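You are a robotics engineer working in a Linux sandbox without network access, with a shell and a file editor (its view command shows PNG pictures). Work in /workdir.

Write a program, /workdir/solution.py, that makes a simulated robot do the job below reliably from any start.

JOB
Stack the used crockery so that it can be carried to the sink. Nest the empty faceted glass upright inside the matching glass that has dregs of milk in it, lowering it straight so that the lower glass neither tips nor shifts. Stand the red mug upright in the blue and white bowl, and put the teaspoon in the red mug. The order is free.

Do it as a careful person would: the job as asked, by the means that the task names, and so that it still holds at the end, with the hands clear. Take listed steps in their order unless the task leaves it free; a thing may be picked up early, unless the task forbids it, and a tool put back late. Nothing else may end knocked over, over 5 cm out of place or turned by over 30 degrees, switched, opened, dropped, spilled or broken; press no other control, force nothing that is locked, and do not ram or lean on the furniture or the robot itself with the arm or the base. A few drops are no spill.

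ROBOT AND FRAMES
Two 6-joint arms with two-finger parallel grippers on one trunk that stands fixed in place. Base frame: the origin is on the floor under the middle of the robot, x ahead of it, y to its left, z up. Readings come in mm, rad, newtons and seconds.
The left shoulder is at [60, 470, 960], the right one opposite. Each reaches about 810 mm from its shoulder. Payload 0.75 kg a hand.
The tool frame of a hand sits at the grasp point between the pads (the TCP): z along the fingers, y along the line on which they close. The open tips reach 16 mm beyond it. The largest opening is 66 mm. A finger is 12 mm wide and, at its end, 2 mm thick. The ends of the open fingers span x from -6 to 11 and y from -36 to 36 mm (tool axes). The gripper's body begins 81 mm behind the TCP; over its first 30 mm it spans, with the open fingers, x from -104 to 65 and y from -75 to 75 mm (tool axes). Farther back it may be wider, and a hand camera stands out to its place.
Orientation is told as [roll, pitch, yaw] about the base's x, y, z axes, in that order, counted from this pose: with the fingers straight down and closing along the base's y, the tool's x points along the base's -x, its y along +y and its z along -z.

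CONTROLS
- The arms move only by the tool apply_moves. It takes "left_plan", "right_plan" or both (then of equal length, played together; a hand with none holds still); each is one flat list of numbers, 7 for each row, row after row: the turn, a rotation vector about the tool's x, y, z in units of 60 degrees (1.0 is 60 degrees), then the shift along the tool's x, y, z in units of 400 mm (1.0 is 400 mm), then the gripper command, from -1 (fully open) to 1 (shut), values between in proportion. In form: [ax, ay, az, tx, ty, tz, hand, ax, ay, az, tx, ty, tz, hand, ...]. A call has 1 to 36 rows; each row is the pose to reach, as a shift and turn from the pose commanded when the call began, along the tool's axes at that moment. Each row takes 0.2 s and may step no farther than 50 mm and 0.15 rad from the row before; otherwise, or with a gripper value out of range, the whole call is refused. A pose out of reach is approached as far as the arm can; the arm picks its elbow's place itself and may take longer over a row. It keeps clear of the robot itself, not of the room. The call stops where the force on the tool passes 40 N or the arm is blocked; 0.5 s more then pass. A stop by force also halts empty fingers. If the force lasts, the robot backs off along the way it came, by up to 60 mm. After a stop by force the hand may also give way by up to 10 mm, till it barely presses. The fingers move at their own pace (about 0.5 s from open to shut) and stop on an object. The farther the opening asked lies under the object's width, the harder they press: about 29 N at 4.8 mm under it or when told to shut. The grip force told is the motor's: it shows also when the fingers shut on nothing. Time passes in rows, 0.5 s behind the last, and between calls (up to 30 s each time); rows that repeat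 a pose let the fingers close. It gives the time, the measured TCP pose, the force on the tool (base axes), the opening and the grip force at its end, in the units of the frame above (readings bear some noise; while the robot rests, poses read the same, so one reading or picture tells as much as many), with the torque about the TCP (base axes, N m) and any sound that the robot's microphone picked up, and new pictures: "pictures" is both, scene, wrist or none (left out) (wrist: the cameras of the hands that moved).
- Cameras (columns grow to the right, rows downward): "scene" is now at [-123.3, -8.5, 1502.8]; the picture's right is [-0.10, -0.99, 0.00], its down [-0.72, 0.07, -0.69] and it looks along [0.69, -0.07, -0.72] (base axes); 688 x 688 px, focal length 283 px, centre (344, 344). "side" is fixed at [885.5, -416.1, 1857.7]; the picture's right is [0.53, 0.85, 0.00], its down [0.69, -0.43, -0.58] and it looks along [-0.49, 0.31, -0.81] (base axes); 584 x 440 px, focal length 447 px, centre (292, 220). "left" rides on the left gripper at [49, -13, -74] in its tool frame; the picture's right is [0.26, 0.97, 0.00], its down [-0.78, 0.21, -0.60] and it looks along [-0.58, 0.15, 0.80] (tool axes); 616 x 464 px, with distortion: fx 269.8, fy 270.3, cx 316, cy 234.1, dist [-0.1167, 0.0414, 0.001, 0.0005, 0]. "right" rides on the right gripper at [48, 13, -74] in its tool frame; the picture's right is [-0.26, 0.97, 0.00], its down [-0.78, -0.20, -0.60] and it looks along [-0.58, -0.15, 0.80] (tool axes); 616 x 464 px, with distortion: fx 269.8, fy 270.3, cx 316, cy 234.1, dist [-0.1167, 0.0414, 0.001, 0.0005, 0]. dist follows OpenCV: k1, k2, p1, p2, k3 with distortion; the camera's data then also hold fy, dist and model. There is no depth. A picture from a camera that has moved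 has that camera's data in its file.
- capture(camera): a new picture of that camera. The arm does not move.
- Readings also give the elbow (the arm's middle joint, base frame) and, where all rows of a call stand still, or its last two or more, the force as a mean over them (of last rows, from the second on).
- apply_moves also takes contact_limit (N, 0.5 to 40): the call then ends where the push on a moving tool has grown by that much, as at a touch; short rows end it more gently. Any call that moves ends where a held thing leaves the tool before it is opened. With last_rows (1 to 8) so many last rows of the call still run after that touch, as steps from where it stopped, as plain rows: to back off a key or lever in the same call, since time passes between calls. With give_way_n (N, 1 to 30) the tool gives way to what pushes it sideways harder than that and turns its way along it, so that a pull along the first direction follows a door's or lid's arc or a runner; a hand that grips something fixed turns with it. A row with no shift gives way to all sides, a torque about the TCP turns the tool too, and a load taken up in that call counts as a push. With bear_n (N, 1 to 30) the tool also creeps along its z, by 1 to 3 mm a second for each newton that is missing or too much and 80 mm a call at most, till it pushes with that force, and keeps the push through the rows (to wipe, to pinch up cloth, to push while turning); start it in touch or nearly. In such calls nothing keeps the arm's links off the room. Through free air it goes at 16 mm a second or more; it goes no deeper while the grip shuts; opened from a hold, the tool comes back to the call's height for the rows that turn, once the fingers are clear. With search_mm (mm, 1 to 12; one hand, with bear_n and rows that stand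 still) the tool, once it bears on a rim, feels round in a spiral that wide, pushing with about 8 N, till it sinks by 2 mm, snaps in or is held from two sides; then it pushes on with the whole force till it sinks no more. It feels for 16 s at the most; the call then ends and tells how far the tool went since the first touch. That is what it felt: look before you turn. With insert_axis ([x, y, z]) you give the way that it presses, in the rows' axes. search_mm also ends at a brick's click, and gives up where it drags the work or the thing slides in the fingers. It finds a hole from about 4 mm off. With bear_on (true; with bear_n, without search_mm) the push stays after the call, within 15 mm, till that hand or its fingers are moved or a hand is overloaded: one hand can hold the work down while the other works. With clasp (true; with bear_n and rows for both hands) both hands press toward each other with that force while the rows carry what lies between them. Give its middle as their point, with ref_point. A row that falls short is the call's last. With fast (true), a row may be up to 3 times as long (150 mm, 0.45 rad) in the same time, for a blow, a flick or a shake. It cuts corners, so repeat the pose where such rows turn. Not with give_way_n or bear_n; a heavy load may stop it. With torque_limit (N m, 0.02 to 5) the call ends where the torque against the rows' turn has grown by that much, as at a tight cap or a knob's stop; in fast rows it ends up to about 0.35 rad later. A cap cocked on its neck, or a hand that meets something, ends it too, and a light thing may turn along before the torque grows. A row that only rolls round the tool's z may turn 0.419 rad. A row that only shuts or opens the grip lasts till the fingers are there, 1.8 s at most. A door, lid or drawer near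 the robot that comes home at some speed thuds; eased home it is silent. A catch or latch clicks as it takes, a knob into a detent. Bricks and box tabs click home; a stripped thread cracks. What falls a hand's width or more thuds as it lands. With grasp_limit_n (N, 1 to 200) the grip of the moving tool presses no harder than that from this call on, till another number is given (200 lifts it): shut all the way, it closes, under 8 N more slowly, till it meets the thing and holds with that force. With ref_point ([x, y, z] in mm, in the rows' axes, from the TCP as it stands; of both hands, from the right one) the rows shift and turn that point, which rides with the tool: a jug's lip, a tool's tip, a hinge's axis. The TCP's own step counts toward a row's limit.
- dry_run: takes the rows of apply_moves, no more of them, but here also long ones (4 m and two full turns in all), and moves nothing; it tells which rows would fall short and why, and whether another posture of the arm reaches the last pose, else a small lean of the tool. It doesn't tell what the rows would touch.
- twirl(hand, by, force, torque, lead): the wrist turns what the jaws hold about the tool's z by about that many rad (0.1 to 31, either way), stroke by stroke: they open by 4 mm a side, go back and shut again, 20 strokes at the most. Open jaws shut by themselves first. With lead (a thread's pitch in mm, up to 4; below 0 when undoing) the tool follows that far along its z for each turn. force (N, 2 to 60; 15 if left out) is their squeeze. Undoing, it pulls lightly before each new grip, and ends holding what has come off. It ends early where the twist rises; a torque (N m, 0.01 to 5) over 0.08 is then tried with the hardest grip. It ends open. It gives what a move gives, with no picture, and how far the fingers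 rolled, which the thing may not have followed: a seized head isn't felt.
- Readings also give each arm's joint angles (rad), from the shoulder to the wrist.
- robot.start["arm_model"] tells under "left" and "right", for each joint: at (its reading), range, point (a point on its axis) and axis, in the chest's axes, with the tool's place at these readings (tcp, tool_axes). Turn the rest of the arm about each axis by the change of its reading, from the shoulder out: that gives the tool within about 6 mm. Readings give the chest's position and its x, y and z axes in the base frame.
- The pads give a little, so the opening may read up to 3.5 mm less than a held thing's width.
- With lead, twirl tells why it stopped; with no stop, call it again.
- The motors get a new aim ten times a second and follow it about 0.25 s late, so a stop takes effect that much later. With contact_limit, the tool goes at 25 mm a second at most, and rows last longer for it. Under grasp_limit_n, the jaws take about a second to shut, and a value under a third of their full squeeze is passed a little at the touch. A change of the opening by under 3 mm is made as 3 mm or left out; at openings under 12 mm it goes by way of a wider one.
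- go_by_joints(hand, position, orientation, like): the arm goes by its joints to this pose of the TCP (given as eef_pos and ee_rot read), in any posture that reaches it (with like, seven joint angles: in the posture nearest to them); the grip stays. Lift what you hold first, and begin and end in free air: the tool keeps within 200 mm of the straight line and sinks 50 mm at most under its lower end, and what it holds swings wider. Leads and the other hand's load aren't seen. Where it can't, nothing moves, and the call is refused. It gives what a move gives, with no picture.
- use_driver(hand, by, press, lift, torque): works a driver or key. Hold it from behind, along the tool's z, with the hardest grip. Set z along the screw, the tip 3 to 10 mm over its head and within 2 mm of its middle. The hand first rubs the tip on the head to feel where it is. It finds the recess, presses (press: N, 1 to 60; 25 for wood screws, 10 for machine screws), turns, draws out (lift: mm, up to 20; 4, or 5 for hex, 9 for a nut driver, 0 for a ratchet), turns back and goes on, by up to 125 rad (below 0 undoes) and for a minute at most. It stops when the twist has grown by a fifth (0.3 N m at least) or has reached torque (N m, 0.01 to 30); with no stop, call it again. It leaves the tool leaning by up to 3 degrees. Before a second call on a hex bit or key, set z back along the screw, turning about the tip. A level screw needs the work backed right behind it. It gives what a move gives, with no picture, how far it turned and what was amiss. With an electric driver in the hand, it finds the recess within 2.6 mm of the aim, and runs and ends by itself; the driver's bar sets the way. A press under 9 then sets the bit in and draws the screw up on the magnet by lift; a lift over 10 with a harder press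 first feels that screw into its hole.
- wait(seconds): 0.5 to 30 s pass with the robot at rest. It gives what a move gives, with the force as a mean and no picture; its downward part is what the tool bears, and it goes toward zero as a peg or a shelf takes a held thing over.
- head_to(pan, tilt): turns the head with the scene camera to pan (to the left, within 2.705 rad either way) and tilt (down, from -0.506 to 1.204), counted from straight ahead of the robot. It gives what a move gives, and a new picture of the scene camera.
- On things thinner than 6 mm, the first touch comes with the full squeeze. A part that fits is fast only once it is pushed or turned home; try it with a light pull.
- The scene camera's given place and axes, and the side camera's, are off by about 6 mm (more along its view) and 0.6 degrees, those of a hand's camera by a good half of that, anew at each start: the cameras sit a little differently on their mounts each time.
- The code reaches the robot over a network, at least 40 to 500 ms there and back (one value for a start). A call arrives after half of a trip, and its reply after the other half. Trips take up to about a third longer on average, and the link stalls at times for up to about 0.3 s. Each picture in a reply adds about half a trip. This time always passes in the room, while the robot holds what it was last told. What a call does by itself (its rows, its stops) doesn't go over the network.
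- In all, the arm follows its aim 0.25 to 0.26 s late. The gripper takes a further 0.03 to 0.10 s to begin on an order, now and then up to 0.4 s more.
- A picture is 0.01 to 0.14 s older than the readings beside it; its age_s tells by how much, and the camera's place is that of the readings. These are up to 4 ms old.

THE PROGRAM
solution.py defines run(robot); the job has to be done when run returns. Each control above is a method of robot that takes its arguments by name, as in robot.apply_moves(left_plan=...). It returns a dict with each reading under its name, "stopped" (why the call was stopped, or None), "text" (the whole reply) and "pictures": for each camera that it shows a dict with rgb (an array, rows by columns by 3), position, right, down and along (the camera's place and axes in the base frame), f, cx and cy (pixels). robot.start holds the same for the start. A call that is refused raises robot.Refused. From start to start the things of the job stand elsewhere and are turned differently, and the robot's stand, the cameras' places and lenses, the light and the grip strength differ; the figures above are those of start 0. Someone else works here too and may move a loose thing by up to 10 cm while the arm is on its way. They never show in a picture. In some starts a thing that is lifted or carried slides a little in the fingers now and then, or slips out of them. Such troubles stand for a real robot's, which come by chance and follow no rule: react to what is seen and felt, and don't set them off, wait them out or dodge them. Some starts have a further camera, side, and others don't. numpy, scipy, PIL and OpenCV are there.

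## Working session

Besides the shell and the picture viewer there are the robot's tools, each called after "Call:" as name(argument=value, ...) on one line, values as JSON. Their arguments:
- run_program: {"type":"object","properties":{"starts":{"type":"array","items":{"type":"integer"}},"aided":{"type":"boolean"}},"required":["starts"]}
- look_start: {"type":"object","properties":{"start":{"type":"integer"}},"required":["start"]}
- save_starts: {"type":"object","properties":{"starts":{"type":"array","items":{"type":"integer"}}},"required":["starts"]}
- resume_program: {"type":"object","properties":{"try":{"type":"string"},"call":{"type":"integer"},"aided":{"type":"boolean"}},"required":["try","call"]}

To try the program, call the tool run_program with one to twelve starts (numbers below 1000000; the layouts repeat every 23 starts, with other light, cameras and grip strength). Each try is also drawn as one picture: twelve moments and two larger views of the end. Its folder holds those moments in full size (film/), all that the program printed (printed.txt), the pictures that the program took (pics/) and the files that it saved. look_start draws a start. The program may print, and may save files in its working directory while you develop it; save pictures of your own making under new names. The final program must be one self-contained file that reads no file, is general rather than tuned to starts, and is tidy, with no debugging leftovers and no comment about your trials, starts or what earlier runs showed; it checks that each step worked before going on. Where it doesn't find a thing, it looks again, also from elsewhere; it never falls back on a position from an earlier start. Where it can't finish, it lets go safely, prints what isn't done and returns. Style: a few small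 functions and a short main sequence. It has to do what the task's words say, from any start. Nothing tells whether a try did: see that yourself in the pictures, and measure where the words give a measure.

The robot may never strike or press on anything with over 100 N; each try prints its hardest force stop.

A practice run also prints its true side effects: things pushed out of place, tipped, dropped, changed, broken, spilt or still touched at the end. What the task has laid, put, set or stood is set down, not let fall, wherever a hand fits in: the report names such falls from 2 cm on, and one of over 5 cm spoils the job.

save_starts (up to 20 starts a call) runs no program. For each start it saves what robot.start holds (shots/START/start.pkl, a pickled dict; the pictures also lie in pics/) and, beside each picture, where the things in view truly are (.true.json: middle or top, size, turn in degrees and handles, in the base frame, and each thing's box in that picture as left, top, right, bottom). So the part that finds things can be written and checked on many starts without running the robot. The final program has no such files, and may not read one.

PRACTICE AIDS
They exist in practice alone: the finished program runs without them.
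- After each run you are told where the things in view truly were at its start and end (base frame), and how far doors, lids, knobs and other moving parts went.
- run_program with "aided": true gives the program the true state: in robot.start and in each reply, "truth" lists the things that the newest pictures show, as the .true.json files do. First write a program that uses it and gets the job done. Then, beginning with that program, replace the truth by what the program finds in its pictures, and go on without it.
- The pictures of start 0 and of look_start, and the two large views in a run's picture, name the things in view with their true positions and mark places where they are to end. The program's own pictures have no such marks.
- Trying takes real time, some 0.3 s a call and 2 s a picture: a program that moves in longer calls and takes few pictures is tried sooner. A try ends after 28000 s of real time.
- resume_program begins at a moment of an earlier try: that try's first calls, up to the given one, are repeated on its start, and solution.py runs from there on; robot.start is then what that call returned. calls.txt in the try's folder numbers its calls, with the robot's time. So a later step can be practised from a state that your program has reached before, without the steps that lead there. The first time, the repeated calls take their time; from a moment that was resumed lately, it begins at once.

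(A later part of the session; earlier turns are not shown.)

```bash
cd /workdir; cat src/f_plan.py src/g_job.py; cat harness.py dev_solution.py
```

```text
# ---------------------------------------------------------------- planning

HAND_BALLS = np.array([(3.5, side * y, z, radius) for side in (1, -1) for y, z, radius in
                       ((20, -10, 10), (25, -30, 17), (29, -50, 24), (55, -85, 28))]
                      + [(0, 0, -85, 28), (49, 0, -80, 22), (-50, 0, -110, 35), (-85, 0, -112, 33),
                         (0, 0, -150, 45), (0, 0, -200, 45)])


def clearance(points, radii, things):
    """The least gap between these balls and the things, each taken as an upright cylinder."""
    gaps = [100.0]
    for thing in things:
        outline = carry(thing.pose, thing.outline())
        middle, radius = cv2.minEnclosingCircle(outline[:, :2].astype(np.float32))
        aside, above = norm(points[:, :2] - middle, axis=1) - radius, points[:, 2] - outline[:, 2].max()
        gaps.append((np.hypot(np.maximum(aside, 0), np.maximum(above, 0)) - radii).min())
    return min(gaps)


def pose_cost(hand, T, others):
    """How awkward it is for the hand to come down to this pose; infinite if it cannot."""
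    room = min(hand.room(T), hand.room(raised(T, 28)), hand.room(hand.within_reach(raised(T, 110))) + 0.1)
    if room < 0:
        return np.inf
    balls, radii = carry(T, HAND_BALLS[:, :3]), HAND_BALLS[:, 3]
    gap = min(clearance(balls, radii, others), (balls[:, 2] - radii).min() - COUNTER + 8)
    return np.inf if gap < 3 else 4 * max(0.3 - room, 0) + max(20 - gap, 0) / 10


def best_goal(hand, hold, goals, others):
    """The cheapest of these poses to bring a load to that is held so, as (cost, goal)."""
    costs = [pose_cost(hand, goal @ inv(hold), others) for goal in goals]
    travels = [abs(hand.survey.joints(goal @ inv(hold)) - hand.joints).max() for goal in goals]
    best = np.argmin(np.add(costs, 0.2 * np.array(travels)))
    return costs[best], goals[best]


def best_grasp(hands, thing, goals, others):
    """The hand and grasp that take a thing to one of these goals most easily, or None."""
    options = [(cost + pose_cost(hand, thing.pose @ grasp, others), hand, grasp)
               for hand in hands for cost, grasp in thing.grasps(hand.side)]
    best, choice = np.inf, None
    for cost, hand, grasp in sorted(options, key=lambda option: option[0]):
        if cost >= best:
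            break
        cost += best_goal(hand, inv(grasp), goals, others)[0]
        if cost < best:
            best, choice = cost, (hand, grasp)
    return choice


# ---------------------------------------------------------------- the job

class Kitchen:
    """The hands, and what is known of the counter and the things on it."""

    def __init__(self, robot, things):
        self.robot, self.things = robot, things
        self.edge = find_edge(View(robot.head_to(pan=0.0, tilt=0.8)["pictures"]["scene"]))
        self.hands = [Hand(robot, side, self.edge) for side in ("left", "right")]

    def others(self, thing):
        return [other for other in self.things if other is not thing and other.pose is not None]

    def hand_near(self, point, liked=None):
        """The hand to look at a point with; the other one gets out of its way."""
        hand = min(self.hands, key=lambda h: norm(point - shoulder(h.side)) - 200 * (h is liked))
        self.make_way_for(hand)
        return hand

    def make_way_for(self, hand):
        for other in self.hands:
            if other is not hand:
                other.park()

    def overview(self):
        """The head camera's view, with the empty hands out of its way."""
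        self.make_way_for(next((hand for hand in self.hands if hand.load), None))
        return View(self.robot.capture(camera="scene")["pictures"]["scene"])

    def spot(self, view, thing):
        """Poses along the counter at which this view may show a thing, the likeliest first."""
        for other in self.others(thing) if isinstance(thing, Spoon) else ():
            view.hide(carry(other.pose, other.outline() * 1.2))
        middle = np.array([self.edge + thing.strip / 2, 0, COUNTER + thing.height])
        return thing.candidates(view, middle, (thing.strip / 2, 600))[:3]

    def get_bearings(self):
        """Spot all things roughly, and have each hand learn its true geometry."""
        view = self.overview()
        for thing in self.things:
            thing.pose = next(iter(self.spot(view, thing)), None)
        return all(hand.calibrate() for hand in self.hands)

    def guesses(self, thing):
        """Points round which to look for a thing: its last place, then ever less likely ones."""
        if thing.pose is not None:
            yield thing.pose[:3, 3]
        yield from (T[:3, 3] for T in self.spot(self.overview(), thing))
        for ahead, y in itertools.product(range(70, thing.strip - 80, 140), range(-500, 501, 200)):
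            yield np.array([self.edge + ahead, y, COUNTER + thing.height])

    def free_places(self, thing):
        """Poses in which a thing could stand on the counter, well clear of the others."""
        places = [pose((self.edge + ahead, y, COUNTER + thing.height)) @ turn_z(yaw * DEG) for ahead, y, yaw
                  in itertools.product((60, 100, 140, 180), range(-400, 401, 50), range(0, 360, 30))]
        outlines = [carry(T, thing.outline()) for T in places]
        return [T for T, outline in zip(places, outlines)
                if outline[:, 0].min() > self.edge + 25 and clearance(outline, 0, self.others(thing)) > 45]


def refind(view, thing):
    """Whether the view shows a thing close to where it was, and if so, take its exact pose."""
    if (found := thing.measure(view, thing.pose)) is not None:
        thing.pose = found
    return found is not None


def locate(kitchen, thing, liked):
    """Find a thing with an empty hand's camera and measure it from close by; gives that hand and its view."""
    for guess in kitchen.guesses(thing):
        hand = kitchen.hand_near(guess, liked)
        hand.swing(hand.lookout(guess, 200))
        wide = hand.look()
        for near in thing.candidates(wide, guess, 130)[:3]:
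            if (near := thing.measure(wide, near)) is None:
                continue
            hand.swing(hand.lookout(near[:3, 3], 130, 1.2 if hand.side == "right" else -1.2))
            close = hand.look()
            if (found := thing.measure(close, near)) is not None:
                thing.pose = thing.turned([wide, close], found)
                return hand, close
    raise Trouble(f"the {thing.name} is nowhere to be seen")


def plan(kitchen, thing, target):
    """The hand and grasp for a thing, and the stopovers to choose from if it needs one."""
    others = kitchen.others(thing)
    if choice := best_grasp(kitchen.hands, thing, thing.seats(target), others):
        return *choice, None
    base = min((shoulder(hand.side) for hand in kitchen.hands), key=lambda at: norm(at - target.pose[:3, 3]))
    places = sorted(kitchen.free_places(thing), key=lambda T: max(norm(carry(T, thing.wrist) - base), 380)
                    + 0.2 * norm((T - thing.pose)[:3, 3]))
    for first in range(0, len(places), 36):
        if choice := best_grasp(kitchen.hands, thing, places[first:first + 36], others):
            return *choice, places[first:first + 36]
    raise Trouble(f"no hand can take the {thing.name} where it stands")


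def pick_up(hand, thing, grasp):
    """Come down on a thing while watching it, take it, and see that it comes along."""
    for move, height in ((hand.swing, 95), (hand.slide, 50)):
        move(hand.within_reach(raised(thing.pose @ grasp, height)))
        if not refind(hand.look(), thing):
            raise Trouble(f"the {thing.name} is no longer where it was")
    hand.grip(AJAR)
    hand.settle(raised(thing.pose @ grasp, 30))
    if (left := hand.lower(thing.pose @ grasp)) > 9:
        raise Trouble(f"the fingers do not get round the {thing.name}")
    hand.slide(raised(thing.pose @ grasp, left + 0.5))
    hand.grip(0)
    hand.load, hand.hold = thing, inv(raised(grasp, left))
    hand.slide(raised(hand.tool, 15), 3)
    return hand.look_past_load()


def carry_to(kitchen, hand, target):
    """Lift the load over all that stands near its way, and swing it to above this tool pose."""
    way = np.linspace(hand.tool[:2, 3], target[:2, 3], 10)
    floor = 20 + max([other.pose[2, 3] for other in kitchen.others(hand.load)
                      if norm(way - other.pose[:2, 3], axis=1).min() < 280], default=COUNTER + 20)
    if hand.lowest(hand.tool) < floor - 8:
        hand.slide(hand.lifted(hand.tool, floor))
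    hand.swing(hand.lifted(target, floor))


def peek(kitchen, hand, target, view):
    """A tool pose near the target from which the camera, which has this view, sees past the load."""
    goal = best_goal(hand, hand.hold, hand.load.seats(target), kitchen.others(hand.load))[1]
    over = hand.lifted(goal @ inv(hand.hold), target.pose[2, 3] + 25)
    peeks = [hand.within_reach(pose(shift) @ over) for far in (0, 50, 80, 110) for shift in spokes(12) * far]
    rim = carry(target.pose, spokes(24) * (target.ring.radius + 12))
    return max(peeks, key=lambda T: np.isfinite(view.sample(carry(view.camera @ inv(T @ hand.survey.mount), rim))).mean()
               - norm((T - over)[:3, 3]) / 600 - (hand.room(T) < 0))


def sight(kitchen, hand, target, view):
    """Find the target again, with the load in the hand and close to it."""
    for guess in itertools.islice(kitchen.guesses(target), 3):
        for _ in range(2):
            target.pose = pose(guess - target.pose[:3, 3]) @ target.pose
            carry_to(kitchen, hand, peek(kitchen, hand, target, view))
            if refind(view := hand.look_past_load(), target):
                return view
            if not (near := target.candidates(view, guess, 130)):
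                break
            guess = near[0][:3, 3]
    raise Trouble(f"the {target.name} is no longer to be seen")


def hover(kitchen, hand, goals):
    """Bring the load over the easiest of these goals, and give that goal."""
    cost, goal = best_goal(hand, hand.hold, goals, kitchen.others(hand.load))
    if cost == np.inf:
        raise Trouble(f"the {hand.side} hand cannot reach where the {hand.load.name} is to go")
    carry_to(kitchen, hand, goal @ inv(hand.hold))
    return goal


def line_up(kitchen, hand, target, view):
    """Bring the load over its seat in the target as that stands now, and give that seat."""
    for _ in range(2):
        view = sight(kitchen, hand, target, view)
        seat = hover(kitchen, hand, hand.load.seats(target))
        if not target.has_moved(hand.look()):
            break
    return seat


def set_down(hand, goal, brim):
    """Lower the load straight from just over this height till it is borne, let go, and withdraw."""
    thing, target = hand.load, goal @ inv(hand.hold)
    hand.settle(hand.lifted(target, brim + 16))
    if not thing.leeway[0] < hand.lower(raised(target, -thing.depth)) - thing.depth < thing.leeway[1]:
        raise Trouble(f"the {thing.name} does not come to rest where it should")
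    thing.pose = goal
    hand.let_go()
    withdraw(hand)


def withdraw(hand):
    hand.slide(raised(hand.tool, 25), 5)
    hand.slide(hand.lifted(hand.tool, CLEAR_OF_ALL))
    hand.grip(WIDE_OPEN)


def put(kitchen, thing, target):
    """Put a thing into its target, or at least nearer to it; tells whether it is in."""
    recover(kitchen)
    seen_by, view = locate(kitchen, target, None)
    if thing.is_in(view, target):
        return True
    seen_by, _ = locate(kitchen, thing, seen_by)
    hand, grasp, stopovers = plan(kitchen, thing, target)
    if hand is not seen_by:
        locate(kitchen, thing, hand)
    kitchen.make_way_for(hand)
    view = pick_up(hand, thing, grasp)
    if stopovers:
        set_down(hand, hover(kitchen, hand, stopovers), COUNTER)
        return False
    set_down(hand, line_up(kitchen, hand, target, view), target.pose[2, 3])
    hand.swing(hand.lookout(target.pose[:3, 3], 160))
    refind(view := hand.look(), target)
    return thing.is_in(view, target)


def recover(kitchen):
    """After trouble, set down what is still held and bring the hands clear."""
    for hand in kitchen.hands:
        if thing := hand.load:
            places = sorted(kitchen.free_places(thing), key=lambda T: norm((T - thing.pose)[:3, 3]))
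            set_down(hand, hover(kitchen, hand, places[:60]), COUNTER)
        if hand.opening < WIDE_OPEN or hand.lowest(hand.tool) < CLEAR_OF_ALL - 10:
            hand.let_go()
            withdraw(hand)


def persist(tries, step, *arguments):
    """Repeat a step till it tells that it worked; tells whether it did."""
    for _ in range(tries):
        try:
            if step(*arguments):
                return True
        except Trouble as trouble:
            print(f"Trouble: {trouble}.")
    return False


def run(robot):
    glass = Vessel("empty glass", (GLASS_RIM, GLASS_FLOOR), (90, 117))
    milk_glass = Vessel("glass with milk", (GLASS_RIM,), (90,), milk=True)
    mug = Vessel("red mug", (MUG_RIM,), (95, 109), tint=RED, handle=True)
    bowl = Vessel("bowl", (BOWL_RIM,), (68,), tint=BLUE)
    spoon = Spoon()
    kitchen = Kitchen(robot, [bowl, mug, milk_glass, glass, spoon])
    persist(2, kitchen.get_bearings)
    for thing, target in ((glass, milk_glass), (mug, bowl), (spoon, mug)):
        if not persist(5, put, kitchen, thing, target):
            print(f"Not done: the {thing.name} is not in the {target.name}.")
    persist(3, lambda: recover(kitchen) or True)
    kitchen.make_way_for(None)
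import pickle,sys,numpy as np,traceback,time,cv2
np.set_printoptions(suppress=True,precision=1,linewidth=220)
import core
DEG=core.DEG
class Wrap:
    def __init__(s,robot):
        s._r=robot;s.start=robot.start;s.Refused=robot.Refused;s.last=robot.start;s.n=0;s.tr={};s.pic=None;s.t=0;s.note(robot.start)
    def note(s,r):
        s.t=r.get('time',s.t)
        for n in set(t['name'] for t in r.get('truth',[])): s.tr[n]=sorted([t for t in r['truth'] if t['name']==n and 'centre' in t],key=lambda t:-t['centre'][1])
        s.now=[t for t in r.get('truth',[]) if t['name'] in NAMES.values()]
    def __getattr__(s,n):
        f=getattr(s._r,n)
        def g(**k):
            r=f(**k);s.n+=1;s.last=r;s.note(r)
            if r.get('pictures'): s.pic=list(r['pictures'].values())[0]
            if r.get('stopped'): print('   STOP',s.n,r['stopped'][:200])
            for l in r['text'].split('\n'):
                if 'sound' in l or 'heard' in l: print('   SOUND',s.n,l)
            return r
        return g
NAMES={'empty glass':'faceted glass','glass with milk':'faceted glass','red mug':'mug','bowl':'cereal bowl','teaspoon':'teaspoon'}
def centre(t):
    c=np.array(t['centre'],float)
    if t['name']=='mug': c[:2]-=19*np.array([np.cos(t['yaw']*DEG),np.sin(t['yaw']*DEG)])
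    c[2]+=t['size'][2]/2*(-1 if t['name']=='teaspoon' else 1);return c
def desc(T): return 'None' if T is None else f'{T[:3,3]} yaw {core.heading(T[:,0])/DEG:.0f} tilt {np.arccos(min(1,T[2,2]))/DEG:.1f}'
def wrap(fn):
    def run(robot):
        w=Wrap(robot);views=[];calls=[];t0=time.time()
        def tru(thing,T):
            ts=[t for t in w.now if t['name']==NAMES[thing.name]]
            if not ts or T is None: return ''
            t=min(ts,key=lambda t:core.norm(centre(t)-T[:3,3]));return f'| err {T[:3,3]-centre(t)} true yaw {t["yaw"]} tilt {t["tilt"]}'
        def patch(o,n,after=None,before=None):
            f=getattr(o,n)
            def g(*a,**k):
                if before: before(*a,**k)
                r=f(*a,**k)
                if after: after(r,*a,**k)
                return r
            setattr(o,n,g)
        def hv(v,pic,tool,mount,gap):
            v.k=len(views);views.append(dict(pic={**pic,'rgb':cv2.imencode('.png',pic['rgb'])[1]},tool=tool,mount=mount,gap=gap,truth=w.now,call=w.n))
        patch(core,'hand_view',hv)
        last={}
        patch(core,'fit_rim',lambda r,*a:last.update(a=r[1]))
        patch(core,'spoon_sharpness',lambda r,*a:last.update(a=r[0].min()))
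        for cls in(core.Vessel,core.Spoon):
            def after(r,th,v,near):
                calls.append(('measure',th.name,v.k,near,r))
                print(f' v{v.k} c{w.n} {th.name}: a={last.get("a",0):.2f}',desc(r),'' if r is None else f'd {(r-near)[:3,3]}',tru(th,r if r is not None else near))
            patch(cls,'measure',after)
            def after(r,th,v,tool,hold):
                T=None if r is None else tool@r
                calls.append(('held',th.name,v.k,tool@hold,T))
                print(f' v{v.k} c{w.n} HELD {th.name}: a={last.get("a",0):.2f}',desc(T),'' if r is None else f'hold {r[:3,3]} chg {core.difference(r,hold)*(1,1,1,57,57,57)}',tru(th,T if r is not None else tool@hold))
            patch(cls,'measure_held',after)
            patch(cls,'turned',lambda r,th,*a:print('  located',th.name,desc(r),tru(th,r)))
            patch(cls,'is_in',lambda r,th,*a:print(f'  IS_IN v{a[0].k}',th.name,r,round(float(th.strength if th.name=='teaspoon' else last.get('a',0)),2),desc(th.pose),r and [(t['name'][:5],*map(int,t['centre']),t['tilt']) for t in w.now]))
        steps=[]
        low={}
        def sent(r,h,aims):
            if 'T' in low:
                d=core.difference(h.tool,low['T']);steps.append(f'{(h.aim-low["T"])[2,3]:.0f}:{d[2]:.1f}/{h.reply[h.side+"_contact_force"][2]:.0f}');low['d']=d
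        patch(core.Hand,'send',sent)
        def lowered(r,h,T): print(f'   lower c{w.n} left {r:.1f} gap {h.gap} off',low['d'][:2],' '.join(steps[:1]+['..']+steps[1:][-6:]));low.clear()
        patch(core.Hand,'lower',lowered,before=lambda h,T:(steps.clear(),low.update(T=T)))
        patch(core.Hand,'settle',lambda r,h,T:core.norm(core.difference(h.tool,T)*(1,1,.5,80,80,40))>2 and print(f'   settle c{w.n} off',core.difference(h.tool,T)*(1,1,1,57,57,57)))
        patch(core.Hand,'calibrate',lambda r,h:print('calib',h.side,len(h.survey.views),h.survey.errors[:6]/DEG,(h.survey.mount-h.told_mount)[:3,3]))
        patch(core.Hand,'let_go',before=lambda h:print('  let go',h.gap,h.load and desc(h.tool@h.hold)))
        patch(core,'plan',lambda r,k,th,t:print(f'PLAN t{w.t:.0f}',th.name,r[0].side,'tilt',round(np.arcsin(r[1][2,0])/DEG),r[0].survey.joints(th.pose@r[1]),'relay' if r[2] else '',r[0].survey.errors[:6]/DEG,r[0].survey.errors[6:9],len(r[0].survey.matches)))
        patch(core.Vessel,'has_moved',lambda r,th,v:print(f'  MOVED? v{v.k}',th.name,r,np.round(th.strength,1)))
        patch(core.Kitchen,'spot',lambda r,k,v,th:print('overview',th.name,[T[:2,3].round() for T in r]))
        try: fn(w)
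        finally:
            print('END t',w.t,'calls',w.n,'real',round(time.time()-t0))
            pickle.dump(dict(views=views,calls=calls),open('log.pkl','wb'))
    return run
def load(run):
    import glob
    D=pickle.load(open(glob.glob(f'/workdir/runs/{run}*/log.pkl')[0],'rb'))
    class L:
        calls=D['calls'];raw=D['views']
        def __len__(s): return len(D['views'])
        def __getitem__(s,k):
            d=D['views'][k];pic={**d['pic'],'rgb':cv2.imdecode(d['pic']['rgb'],1)}
            v=core.hand_view(pic,d['tool'],d['mount'],d['gap']);v.rgb=pic['rgb'];v.tool=d['tool'];v.truth=d['truth'];v.gap=d['gap'];v.k=k;return v
    return L()
def sheet(ims,path='/workdir/v/a.png',n=3,size=None):
    ims=[np.ascontiguousarray(np.clip(i,0,255).astype(np.uint8)) for i in ims]
    size=size or ims[0].shape[1::-1]
    ims=[cv2.resize(i,size,interpolation=cv2.INTER_AREA if i.shape[1]>size[0] else cv2.INTER_CUBIC) for i in ims]
    while len(ims)%n: ims.append(ims[0]*0)
    cv2.imwrite(path,np.vstack([np.hstack(ims[i:i+n]) for i in range(0,len(ims),n)])[:,:,::-1])
def label(im,t):
    im=np.ascontiguousarray(np.clip(im,0,255).astype(np.uint8));cv2.putText(im,str(t),(8,24),0,.8,(255,255,0),2);return im
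def ortho(v,P): return np.nan_to_num(np.exp(v.sample(P,np.eye(3)))-10)
import sys; sys.path.insert(0,'/workdir')
import harness, core
run = harness.wrap(core.run)
```

```bash
cd /workdir; ls runs | tail -20; ls runs/011_start20*; cut -c1-190 runs/011_start20*/printed.txt | head -70
```

```text
003_start2
004_start2
004_start4
004_start5
005_start2
006_start2
007_start2
008_start2
009_start4
010_start1
010_start4
011_start0
011_start15
011_start17
011_start20
011_start22
011_start7
calls.txt
film.png
log.pkl
printed.txt
solution.py
overview bowl [array([390., 268.])]
overview red mug [array([444.,  83.]), array([ 484., -204.]), array([ 479., -257.])]
overview glass with milk [array([ 480., -424.])]
overview empty glass [array([ 352., -213.]), array([466., 443.]), array([ 475., -249.])]
overview teaspoon [array([341.,  -5.]), array([468., 152.]), array([305., 597.])]
calib left 3 [-0.3 -0.2  0.   0.5  0.1 -1. ] [-4.   2.   4.2]
calib right 3 [-1.9 -0.4  0.5  3.6 -2.6 -0.3] [ 0.5 -2.  -1.8]
 v6 c18 glass with milk: a=0.94 [ 480.7 -398.6 1010. ] yaw -0 tilt 0.0 d [ 0.2 -0.2 -0. ] | err [ 9.7 -1.6 -0. ] true yaw 24.0 tilt 0
 v7 c20 glass with milk: a=0.68 [ 481.2 -396.6 1010. ] yaw 0 tilt 0.0 d [0.5 2.  0. ] | err [10.2  0.4 -0. ] true yaw 24.0 tilt 0
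  located glass with milk [ 481.2 -396.6 1010. ] yaw 0 tilt 0.0 | err [10.2  0.4 -0. ] true yaw 24.0 tilt 0
  IS_IN v7 empty glass False 0.31 [ 352.3 -213.3 1010. ] yaw 0 tilt 0.0 False
 v8 c22 empty glass: a=0.92 [ 362.4 -198.3 1010. ] yaw 0 tilt 0.0 d [ 0.7 -0.5 -0. ] | err [11.4 -1.3 -0. ] true yaw -139.0 tilt 0
 v9 c24 empty glass: a=0.62 [ 362.4 -196.8 1010. ] yaw 0 tilt 0.0 d [-0.1  1.5  0. ] | err [11.4  0.2 -0. ] true yaw -139.0 tilt 0
  located empty glass [ 362.4 -196.8 1010. ] yaw 0 tilt 0.0 | err [11.4  0.2 -0. ] true yaw -139.0 tilt 0
PLAN t62 empty glass right tilt 10 [ 0.7 -0.   1.8  0.1  1.4  2. ]  [-1.8 -0.3 -0.6  3.4 -2.2 -1.8] [-1.   0.6  4.4] 14
 v10 c26 empty glass: a=0.35 None  | err [11.4  0.2 -0. ] true yaw -139.0 tilt 0
Trouble: the empty glass is no longer where it was.
 v11 c28 glass with milk: a=0.92 [ 480.6 -398.5 1010. ] yaw 0 tilt 0.0 d [0.4 0.6 0. ] | err [ 9.6 -1.5 -0. ] true yaw 24.0 tilt 0
 v12 c30 glass with milk: a=0.79 [ 481.3 -397.9 1010. ] yaw 0 tilt 0.0 d [ 0.7  0.6 -0. ] | err [10.3 -0.9 -0. ] true yaw 24.0 tilt 0
  located glass with milk [ 481.3 -397.9 1010. ] yaw 0 tilt 0.0 | err [10.3 -0.9 -0. ] true yaw 24.0 tilt 0
  IS_IN v12 empty glass False 0.34 [ 362.4 -196.8 1010. ] yaw 0 tilt 0.0 False
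 v13 c32 empty glass: a=0.96 [ 362.6 -197.7 1010. ] yaw 0 tilt 0.0 d [-0.2  0.  -0. ] | err [11.6 -0.7 -0. ] true yaw -139.0 tilt 0
 v14 c34 empty glass: a=0.64 [ 363.5 -196.4 1010. ] yaw 0 tilt 0.0 d [0.9 1.3 0. ] | err [12.5  0.6 -0. ] true yaw -139.0 tilt 0
  located empty glass [ 363.5 -196.4 1010. ] yaw 0 tilt 0.0 | err [12.5  0.6 -0. ] true yaw -139.0 tilt 0
PLAN t90 empty glass right tilt 10 [ 0.7 -0.   1.8  0.1  1.4  2. ]  [-1.8 -0.2 -0.4  3.4 -2.5 -1.8] [-0.8  0.6  2.5] 29
 v15 c36 empty glass: a=0.62 [ 363.2 -196.  1010. ] yaw 0 tilt 0.0 d [-0.3  0.4 -0. ] | err [12.2  1.  -0. ] true yaw -139.0 tilt 0
 v16 c38 empty glass: a=0.62 [ 363.5 -196.7 1010. ] yaw 0 tilt 0.0 d [ 0.3 -0.7 -0. ] | err [12.5  0.3 -0. ] true yaw -139.0 tilt 0
   lower c49 left -1.2 gap 28.1 off [-0.1  0.2] 16:24.8/6 .. 4:12.2/8 1:9.5/7 -2:6.4/6 -5:3.0/7 -8:0.1/8 -9:-1.2/5
 v17 c53 HELD empty glass: a=0.98 [ 364.5 -196.8 1015.6] yaw -1 tilt 2.1 hold [ 3.6 42.1  4.8] chg [-1.7  1.7  5.8  1.4 -0.3  0.8] | err [17.5  0.2 -5.4] true yaw -137.0 tilt 1
 v18 c56 HELD empty glass: a=0.98 [ 538.7 -494.8 1120.8] yaw -46 tilt 1.3 hold [ 3.5 41.9  4. ] chg [-0.1 -0.2 -0.7  0.4  0.2  0.2] | err [11.7 -4.8 -0.2] true yaw 178.0 tilt 1
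 v18 c56 glass with milk: a=0.93 [ 483.4 -399.5 1010. ] yaw -0 tilt 0.0 d [ 2.2 -1.5  0. ] | err [12.4 -2.5  0. ] true yaw 24.0 tilt 0
 v19 c58 HELD empty glass: a=0.98 [ 483.7 -402.3 1120.1] yaw -15 tilt 0.5 hold [ 3.3 42.   4.1] chg [-0.3  0.1  0.1  0.   0.   0.3] | err [12.7 -2.3 -1.9] true yaw -152.0 tilt 1
  MOVED? v19 glass with milk False [36.  21.8]
   lower c72 left 14.0 gap 4.1 off [-0.6  0.4] 93:84.1/7 .. 38:29.3/4 32:23.9/4 27:19.4/4 24:15.8/4 21:14.0/6 18:14.0/7
  let go 4.1 [ 482.9 -399.1 1040.5] yaw -15 tilt 0.7
 v20 c78 glass with milk: a=0.72 [ 480.9 -398.9 1010. ] yaw 0 tilt 0.0 d [-2.6  0.6 -0. ] | err [ 9.9 -1.9 -0. ] true yaw 24.0 tilt 0
  located empty glass [ 481.3 -398.2 1039.9] yaw 0 tilt 3.3 | err [10.3 -1.2 -1.1] true yaw -151.0 tilt 1
  IS_IN v20 empty glass True 0.92 [ 481.3 -398.2 1039.9] yaw 0 tilt 3.3 [('facet', 471, -397, 996, 1), ('facet', 471, -397, 965, 0), ('mug', 441, 113, 967, 0), ('cerea', 392, 280, 954, 0), (
 v21 c81 bowl: a=0.98 [392.9 279.5 988. ] yaw 0 tilt 0.0 d [1.  0.1 0. ] | err [ 0.9 -0.5  0. ] true yaw 170.0 tilt 0
 v22 c83 bowl: a=0.74 [394.7 280.4 988. ] yaw 0 tilt 0.0 d [ 1.8  0.9 -0. ] | err [2.7 0.4 0. ] true yaw 170.0 tilt 0
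  located bowl [394.7 280.4 988. ] yaw 0 tilt 0.0 | err [2.7 0.4 0. ] true yaw 170.0 tilt 0
  IS_IN v22 red mug False 0.23 [ 443.8   83.4 1015. ] yaw 0 tilt 0.0 False
 v23 c85 red mug: a=1.00 [ 442.6   92.6 1015. ] yaw -0 tilt 0.0 d [-0.2 -0.3  0. ] | err [ 1.9 -1.4  0.5] true yaw 89.0 tilt 0
 v24 c87 red mug: a=1.00 [ 442.3   93.4 1015. ] yaw -0 tilt 0.0 d [-0.2  0.8  0. ] | err [ 1.7 -0.6  0.5] true yaw 89.0 tilt 0
  located red mug [ 442.3   93.4 1015. ] yaw 88 tilt 0.0 | err [ 1.7 -0.6  0.5] true yaw 89.0 tilt 0
PLAN t197 red mug left tilt 10 [-0.7  0.4  1.1 -0.2  1.5 -2. ]  [-0.4  0.4 -0.2  0.9 -0.  -0.2] [-0.8  0.2 -1.7] 14
 v25 c89 red mug: a=1.00 [ 441.8   93.4 1015. ] yaw 88 tilt 0.0 d [-0.6  0.  -0. ] | err [ 1.1 -0.6  0.5] true yaw 89.0 tilt 0
 v26 c91 red mug: a=1.00 [ 441.9   93.6 1015. ] yaw 88 tilt 0.0 d [ 0.2  0.2 -0. ] | err [ 1.2 -0.4  0.5] true yaw 89.0 tilt 0
   lower c104 left 1.4 gap 28.1 off [-0.4  0.8] 43:24.7/6 .. 31:10.4/5 28:9.1/5 25:6.1/4 22:4.3/5 19:1.6/5 18:1.4/-4
 v27 c108 HELD red mug: a=0.98 [ 441.4   93.8 1024.3] yaw 88 tilt 1.1 hold [  5.  -37.4   1.8] chg [ 0.2  0.7  0.3 -0.1 -0.1  0. ] | err [ 2.7 -1.2 -0.2] true yaw 89.0 tilt 3
 v28 c111 HELD red mug: a=1.00 [ 436.6  251.8 1107.5] yaw 75 tilt 0.3 hold [  5.1 -37.6   1.9] chg [ 0.1 -0.3  0.1 -0.5 -0.3 -0.3] | err [ 3.2 -0.7  1. ] true yaw 76.0 tilt 2
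 v28 c111 bowl: a=1.00 [393.  279.5 988. ] yaw 0 tilt 0.0 d [-1.7 -0.9 -0. ] | err [ 1.  -0.5  0. ] true yaw 170.0 tilt 0
 v29 c113 HELD red mug: a=0.98 [ 391.   275.9 1100.5] yaw 60 tilt 0.5 hold [  4.9 -37.7   2.2] chg [-0.1 -0.1  0.3 -0.1  0.5  0.1] | err [ 4.2 -0.5  1. ] true yaw 61.0 tilt 2
  MOVED? v29 bowl False [23.  12.4]
   lower c122 left 26.1 gap 5.1 off [-1.6  0.5] 85:75.3/5 .. 69:58.6/3 61:50.8/3 53:44.2/3 45:37.0/3 38:29.9/2 33:26.1/3
Trouble: the red mug does not come to rest where it should.
   lower c132 left 10.7 gap 5.1 off [-0.9 -0. ] 48:25.1/5 .. 43:15.9/5 39:12.5/4 35:11.4/4 32:11.1/5 29:10.7/7
  let go 5.1 [ 455.1  100.  1015.3] yaw 60 tilt 1.0
 v30 c138 bowl: a=0.96 [393.5 278.2 988. ] yaw 0 tilt 0.0 d [-0.1 -0.3  0. ] | err [ 1.5 -1.8  0. ] true yaw 170.0 tilt 0
 v31 c140 bowl: a=0.77 [393.5 280.2 988. ] yaw -0 tilt 0.0 d [ 0.  2. -0.] | err [1.5 0.2 0. ] true yaw 170.0 tilt 0
  located bowl [393.5 280.2 988. ] yaw -0 tilt 0.0 | err [1.5 0.2 0. ] true yaw 170.0 tilt 0
  IS_IN v31 red mug False 0.21 [ 456.  100. 1015.] yaw 60 tilt 0.0 False
 v32 c142 red mug: a=1.00 [ 453.6   99.8 1015. ] yaw -0 tilt 0.0 d [0.1 0.8 0. ] | err [ 0.8 -0.6  0.5] true yaw 61.0 tilt 0
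 v33 c144 red mug: a=1.00 [ 453.7  100.8 1015. ] yaw -0 tilt 0.0 d [0.1 1.  0. ] | err [0.9 0.4 0.5] true yaw 61.0 tilt 0
  located red mug [ 453.7  100.8 1015. ] yaw 60 tilt 0.0 | err [0.9 0.4 0.5] true yaw 61.0 tilt 0
PLAN t312 red mug left tilt 10 [-0.7  0.5  1.1 -0.2  1.5 -2. ]  [-0.4  0.3 -0.4  0.8  0.3 -0.3] [-0.7  0.1  0.1] 32
 v34 c146 red mug: a=1.00 [ 453.3  100.6 1015. ] yaw 60 tilt 0.0 d [-0.4 -0.1 -0. ] | err [0.6 0.2 0.5] true yaw 61.0 tilt 0
 v35 c148 red mug: a=1.00 [ 453.2  101.  1015. ] yaw 60 tilt 0.0 d [-0.2  0.4 -0. ] | err [0.4 0.6 0.5] true yaw 61.0 tilt 0
   lower c161 left 2.0 gap 28.1 off [ 0.1 -0.4] 44:24.4/7 .. 32:13.4/6 29:10.3/6 26:8.9/6 23:5.5/5 20:2.6/5 20:2.0/5
 v36 c165 HELD red mug: a=1.00 [ 454.5  102.9 1024.4] yaw 60 tilt 0.4 hold [  4.7 -37.2   2.4] chg [-0.   0.9  0.2  0.2 -0.2  0.2] | err [2.5 0.2 0.9] true yaw 65.0 tilt 2
```

```bash
cd /workdir; grep -h "lower c" runs/011_start{0,17,22,7,15}*/printed.txt | cut -c1-170 | head -60; cat t14.py; cat tab.py | head -30
```

```text
   lower c55 left -0.5 gap 27.9 off [-0.6 -1.2] 37:27.9/8 .. 24:13.2/7 21:11.2/6 18:8.0/6 15:4.8/6 12:1.0/6 9:-0.5/5
   lower c78 left 12.7 gap 2.9 off [-0.9 -0.2] 97:82.7/11 .. 42:26.7/5 37:22.2/5 32:17.9/6 29:15.4/5 26:12.9/6 23:12.7/8
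   lower c107 left 31.7 gap 27.9 off [0.5 2. ] 65:31.1/9 .. 59:31.7/6
   lower c129 left 33.2 gap 27.9 off [-0.4  1.7] 67:33.3/8 .. 60:33.2/6
   lower c159 left 1.4 gap 27.9 off [0.5 0.3] 65:32.1/7 .. 46:12.5/7 43:8.6/7 40:6.6/6 37:4.9/6 34:2.5/6 33:1.4/6
   lower c187 left 9.5 gap 6.3 off [-0.5 -1.3] 85:77.8/5 .. 26:18.4/4 22:14.6/4 19:12.2/4 16:10.0/10 13:9.8/13 10:9.5/15
   lower c221 left 2.9 gap 27.4 off [1.4 0. ] 14:24.0/6 .. 2:10.4/7 -1:8.4/6 -4:5.7/6 -7:3.2/6 -10:2.9/9 -10:2.9/11
   lower c235 left 2.3 gap 8.0 off [-0.3  0.3] 35:15.2/2 .. 32:7.5/3 29:4.8/-1 26:2.3/3 23:2.5/2 20:2.3/4 20:2.3/3
   lower c265 left 2.2 gap 27.6 off [0.9 0.9] 21:21.3/3 .. 13:10.4/5 10:9.0/6 7:7.1/6 4:4.9/6 1:2.2/7 -1:2.2/10
   lower c291 left 12.2 gap 8.0 off [-1.   0.6] 127:106.7/12 .. 48:29.1/6 42:24.3/6 38:19.9/6 34:16.6/7 31:14.3/6 28:12.2/6
   lower c40 left -0.5 gap 28.1 off [-0.4 -0.2] 49:28.3/9 .. 35:14.9/8 32:12.2/5 29:9.2/7 26:7.3/7 23:2.9/7 21:-0.5/6
   lower c63 left 13.3 gap 4.4 off [-0.9 -0.9] 94:83.7/6 .. 39:29.5/4 33:24.2/3 28:19.7/4 25:16.3/3 22:14.8/4 19:13.3/7
   lower c95 left 0.7 gap 28.1 off [-0.4 -0.2] 50:28.4/9 .. 36:12.6/5 33:10.2/8 30:8.1/7 27:5.6/4 24:2.5/7 22:0.7/4
   lower c108 left 62.5 gap 5.5 off [-0.3  0.3] 84:74.7/4 .. 76:69.6/4 68:62.5/1
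   lower c117 left 11.0 gap 5.5 off [-0.4  1.2] 46:23.7/4 .. 42:21.8/4 38:18.3/2 35:14.7/2 32:11.5/3 29:11.0/5
   lower c139 left 15.5 gap 27.6 off [0.4 0.6] 44:23.5/9 .. 39:21.3/8 35:16.7/7 32:15.5/7
   lower c159 left 23.7 gap 27.6 off [ 0.2 -0.1] 44:24.0/8 .. 39:23.7/7
   lower c185 left 0.7 gap 27.6 off [0.3 0.3] 42:22.7/8 .. 34:15.0/7 31:12.5/3 28:8.5/7 25:5.1/7 22:3.4/6 19:0.7/5
   lower c206 left 15.3 gap 4.4 off [-0.3  1.2] 85:75.6/6 .. 45:35.4/3 38:30.2/2 32:23.9/2 28:19.6/3 24:16.4/3 21:15.3/4
   lower c242 left 3.4 gap 28.1 off [ 0.2 -0.2] 21:24.3/4 .. 9:14.3/6 6:9.0/4 3:7.3/6 0:4.1/6 -3:3.4/12 -3:3.4/10
   lower c260 left 2.3 gap 8.1 off [-0.8 -0.6] 52:25.8/4 .. 40:13.4/3 37:7.8/3 34:6.4/2 31:5.9/0 28:4.0/3 26:2.3/3
   lower c289 left 2.6 gap 28.3 off [0.9 0.2] 26:24.1/8 .. 14:11.7/5 11:8.9/7 8:5.6/6 5:3.6/6 2:2.6/11 2:2.6/12
   lower c318 left 9.5 gap 7.8 off [-2.5  0.1] 111:105.7/9 .. 26:21.1/6 22:17.7/5 18:14.9/5 15:13.7/5 12:10.6/6 9:9.5/6
   lower c40 left -0.2 gap 28.1 off [-0.1 -0.1] 21:24.6/5 .. 9:12.4/7 6:10.2/6 3:7.2/7 -0:3.7/6 -3:0.2/6 -4:-0.2/6
   lower c62 left 16.9 gap 4.0 off [-1.6  0.8] 92:83.6/7 .. 44:36.7/4 37:28.9/4 31:24.5/4 26:19.8/3 23:17.0/4 20:16.9/10
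   lower c97 left 0.3 gap 28.1 off [ 0.1 -0. ] 25:24.9/7 .. 13:12.6/7 10:10.0/6 7:7.4/8 4:3.7/7 1:1.1/7 -0:0.3/7
   lower c117 left 11.9 gap 6.6 off [0.4 1.3] 24:23.1/4 .. 20:18.2/4 16:14.4/4 13:12.5/6 10:12.2/6 7:11.9/10
   lower c148 left -0.7 gap 27.6 off [-0.7  1.2] 21:24.2/6 .. 9:12.7/6 6:9.5/7 3:6.6/7 0:3.4/7 -3:-0.2/7 -3:-0.7/6
   lower c169 left 10.8 gap 6.3 off [0.8 1.4] 24:23.0/4 .. 20:16.9/4 16:14.2/4 13:11.7/6 10:11.2/9 7:10.8/10
   lower c199 left -0.6 gap 28.1 off [-0.8  1.2] 23:24.8/7 .. 11:13.4/6 8:10.0/8 5:7.3/7 2:3.7/7 -1:0.9/6 -2:-0.6/8
   lower c224 left 11.5 gap 5.8 off [0.7 0.7] 23:20.5/4 .. 19:16.0/4 16:14.2/4 13:12.1/7 10:11.5/7
   lower c254 left 0.1 gap 27.8 off [-0.2  0.4] 20:22.8/3 .. 12:14.3/6 9:11.7/8 6:9.4/7 3:5.9/8 -0:3.2/7 -3:0.1/7
   lower c280 left 10.8 gap 5.8 off [-0.5  2.2] 21:22.2/4 .. 17:17.4/5 13:14.2/4 10:12.2/6 7:11.7/8 4:10.8/12
   lower c312 left -0.4 gap 27.9 off [-0.3  0.1] 19:24.3/6 .. 7:12.5/6 4:9.6/8 1:6.4/8 -2:3.2/6 -5:-0.1/8 -6:-0.4/5
   lower c332 left 11.6 gap 6.0 off [-0.6  1.9] 24:23.0/5 .. 19:17.3/5 16:14.6/4 13:12.2/7 10:11.8/10 7:11.6/10
   lower c360 left 2.7 gap 28.1 off [0.6 0.1] 15:24.4/6 .. 3:12.7/5 0:9.8/6 -3:6.3/6 -6:3.4/5 -9:2.6/12 -9:2.7/15
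   lower c373 left 3.4 gap 7.6 off [1.1 0.3] 2:14.2/6 .. -1:7.9/5 -4:5.9/6 -7:4.4/6 -10:3.5/12 -12:3.4/14
   lower c399 left 2.4 gap 28.2 off [0.3 0.5] 14:23.2/4 .. 6:15.8/7 3:12.9/6 0:10.1/6 -3:6.9/7 -6:2.8/6 -9:2.4/12
   lower c420 left 13.7 gap 7.6 off [1.7 1.6] 6:13.9/10 .. 3:13.9/14 0:13.7/16
   lower c41 left 4.0 gap 28.0 off [ 0.2 -0.3] 41:27.2/10 .. 28:14.2/8 25:10.0/7 22:8.3/7 19:5.9/7 16:3.9/-2 14:4.0/5
   lower c301 left 31.1 gap 28.0 off [-0.5 -1.1] 53:31.4/4 .. 47:31.1/4
   lower c329 left 2.1 gap 28.0 off [ 0.2 -0.4] 44:20.1/6 .. 37:14.7/6 34:11.5/6 31:9.3/6 28:7.3/6 25:2.0/6 24:2.1/6
   lower c353 left 23.7 gap 28.0 off [0.2 0.4] 32:24.3/6 .. 27:23.7/6
   lower c34 left 16.4 gap 27.9 off [-0.4  0.1] 38:23.8/6 .. 33:20.7/5 29:17.9/5 26:16.4/6
   lower c61 left 2.7 gap 27.9 off [-0.2 -0. ] 38:24.5/6 .. 26:12.5/6 23:10.6/5 20:8.1/5 17:7.0/5 14:3.8/6 14:2.7/5
   lower c73 left 95.2 gap 3.4 off [-6.6  0.5] 108:83.6/15 .. 100:95.2/8
   lower c79 left 13.3 gap 3.4 off [-0.1  0.2] 40:19.5/3 .. 36:18.5/3 33:15.5/5 30:13.3/3
   lower c108 left -1.9 gap 27.5 off [ 0.1 -0.2] 31:23.5/7 .. 20:7.8/4 17:6.9/6 14:4.4/6 11:1.6/6 8:-1.8/6 8:-1.9/5
   lower c121 left 90.0 gap 2.4 off [-9.3 -1.6] 105:82.7/15 .. 96:90.0/-9
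   lower c129 left 19.1 gap 2.4 off [-0.2  0.2] 36:22.2/4 .. 32:19.3/8 28:19.1/7
   lower c156 left 1.6 gap 27.9 off [ 0.5 -0.5] 36:23.2/6 .. 27:14.4/6 24:11.4/6 21:8.3/5 18:5.1/5 15:4.2/5 12:1.6/5
   lower c188 left -0.8 gap 27.9 off [0.3 0.2] 19:26.1/8 .. 6:13.6/6 3:10.1/8 0:5.7/6 -3:3.5/7 -6:-0.1/7 -7:-0.8/7
   lower c202 left 99.6 gap 2.4 off [-8.2 -0.2] 107:88.2/15 .. 99:99.6/-12
   lower c210 left 11.0 gap 2.4 off [0.8 0.3] 18:20.8/5 .. 14:17.5/3 11:14.9/5 8:11.8/5 5:11.0/11
   lower c232 left 29.2 gap 27.9 off [-0.4  0.4] 61:31.4/8 .. 55:29.2/-8
   lower c275 left 34.9 gap 27.9 off [-0.5  0.7] 46:32.2/6 .. 39:34.9/2
   lower c354 left 1.9 gap 27.5 off [-0.2 -0. ] 13:27.3/2 .. 0:14.7/5 -3:11.3/7 -6:8.8/6 -9:5.0/7 -12:2.3/7 -14:1.9/11
   lower c367 left 3.3 gap 7.5 off [ 1.8 -0.1] 2:13.5/6 .. -1:9.5/7 -4:7.4/6 -7:5.3/6 -10:3.3/12 -12:3.3/13
   lower c397 left 1.8 gap 27.5 off [ 0.5 -0.9] 13:21.6/5 .. 5:12.9/6 2:9.3/4 -1:8.4/7 -4:5.3/7 -7:2.5/6 -9:1.8/9
from harness import *
from core import *
from t12 import truth
import time
class R: pass
for s in range(23):
    r=R();r.start=pickle.load(open(f'shots/{s}/start.pkl','rb'));T=truth(s);t0=time.time()
    H=[Hand(r,x,300) for x in('left','right')]
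    K=dict(bowl=Vessel('bowl',(BOWL_RIM,),(68,),tint=BLUE),mug=Vessel('mug',(MUG_RIM,),(95,109),tint=RED,handle=True),milk=Vessel('m',(GLASS_RIM,),(90,),milk=True),glass=Vessel('g',(GLASS_RIM,GLASS_FLOOR),(90,117)),spoon=Spoon())
    for n,k in K.items():
        c=centre(T[n]);c[2]=920+k.height;k.pose=pose(c)@turn_z(T[n]['yaw']*DEG)
    out=[]
    for a,b in(('glass','milk'),('mug','bowl'),('spoon','mug')):
        th=K[a];oth=[k for k in K.values() if k is not th];goals=th.seats(K[b])
        c=best_grasp(H,th,goals,oth)
        if c is None: out.append(f'{a} NONE');th.pose=goals[0];continue
        h,g=c;G=th.pose@g;gc,goal=best_goal(h,inv(g),goals,oth);E=goal@g
        out.append(f'{a} {h.side[0]} tilt {np.arcsin(G[2,0])/DEG:.0f} spin {h.survey.joints(G)[5]:.1f} c {pose_cost(h,G,oth):.1f}->{gc:.1f} {h.survey.joints(E)[3:].round(1)}');th.pose=goal
    print(s,' | '.join(out),round(time.time()-t0,1))
import pickle,json,glob,sys
for s in range(int(sys.argv[1]),int(sys.argv[2])):
    d=pickle.load(open(f'shots/{s}/start.pkl','rb'))
    th={}
    for f in glob.glob(f'shots/{s}/pics/*.true.json'):
        for t in json.load(open(f))['things']:
            if 'centre' in t: th[(t['name'],tuple(t['centre']))]=t
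    sc=d['pictures']['scene']
    print(s,'side' in list(d['pictures']),'L',d['left_eef_pos'],'R',d['right_eef_pos'],'head',d['head pan, tilt'],sc['f'],sc['rgb'].shape)
    o=[]
    for k in sorted(th):
        t=th[k]
        if t['name'] in('cereal bowl','faceted glass','mug','teaspoon'):
            o.append(f"{t['name'][:6]} {[int(v) for v in t['centre']]} y{int(t['yaw'])} {[int(v) for v in t['size']] if s<3 else ''}")
    print('    ',' | '.join(o))
```

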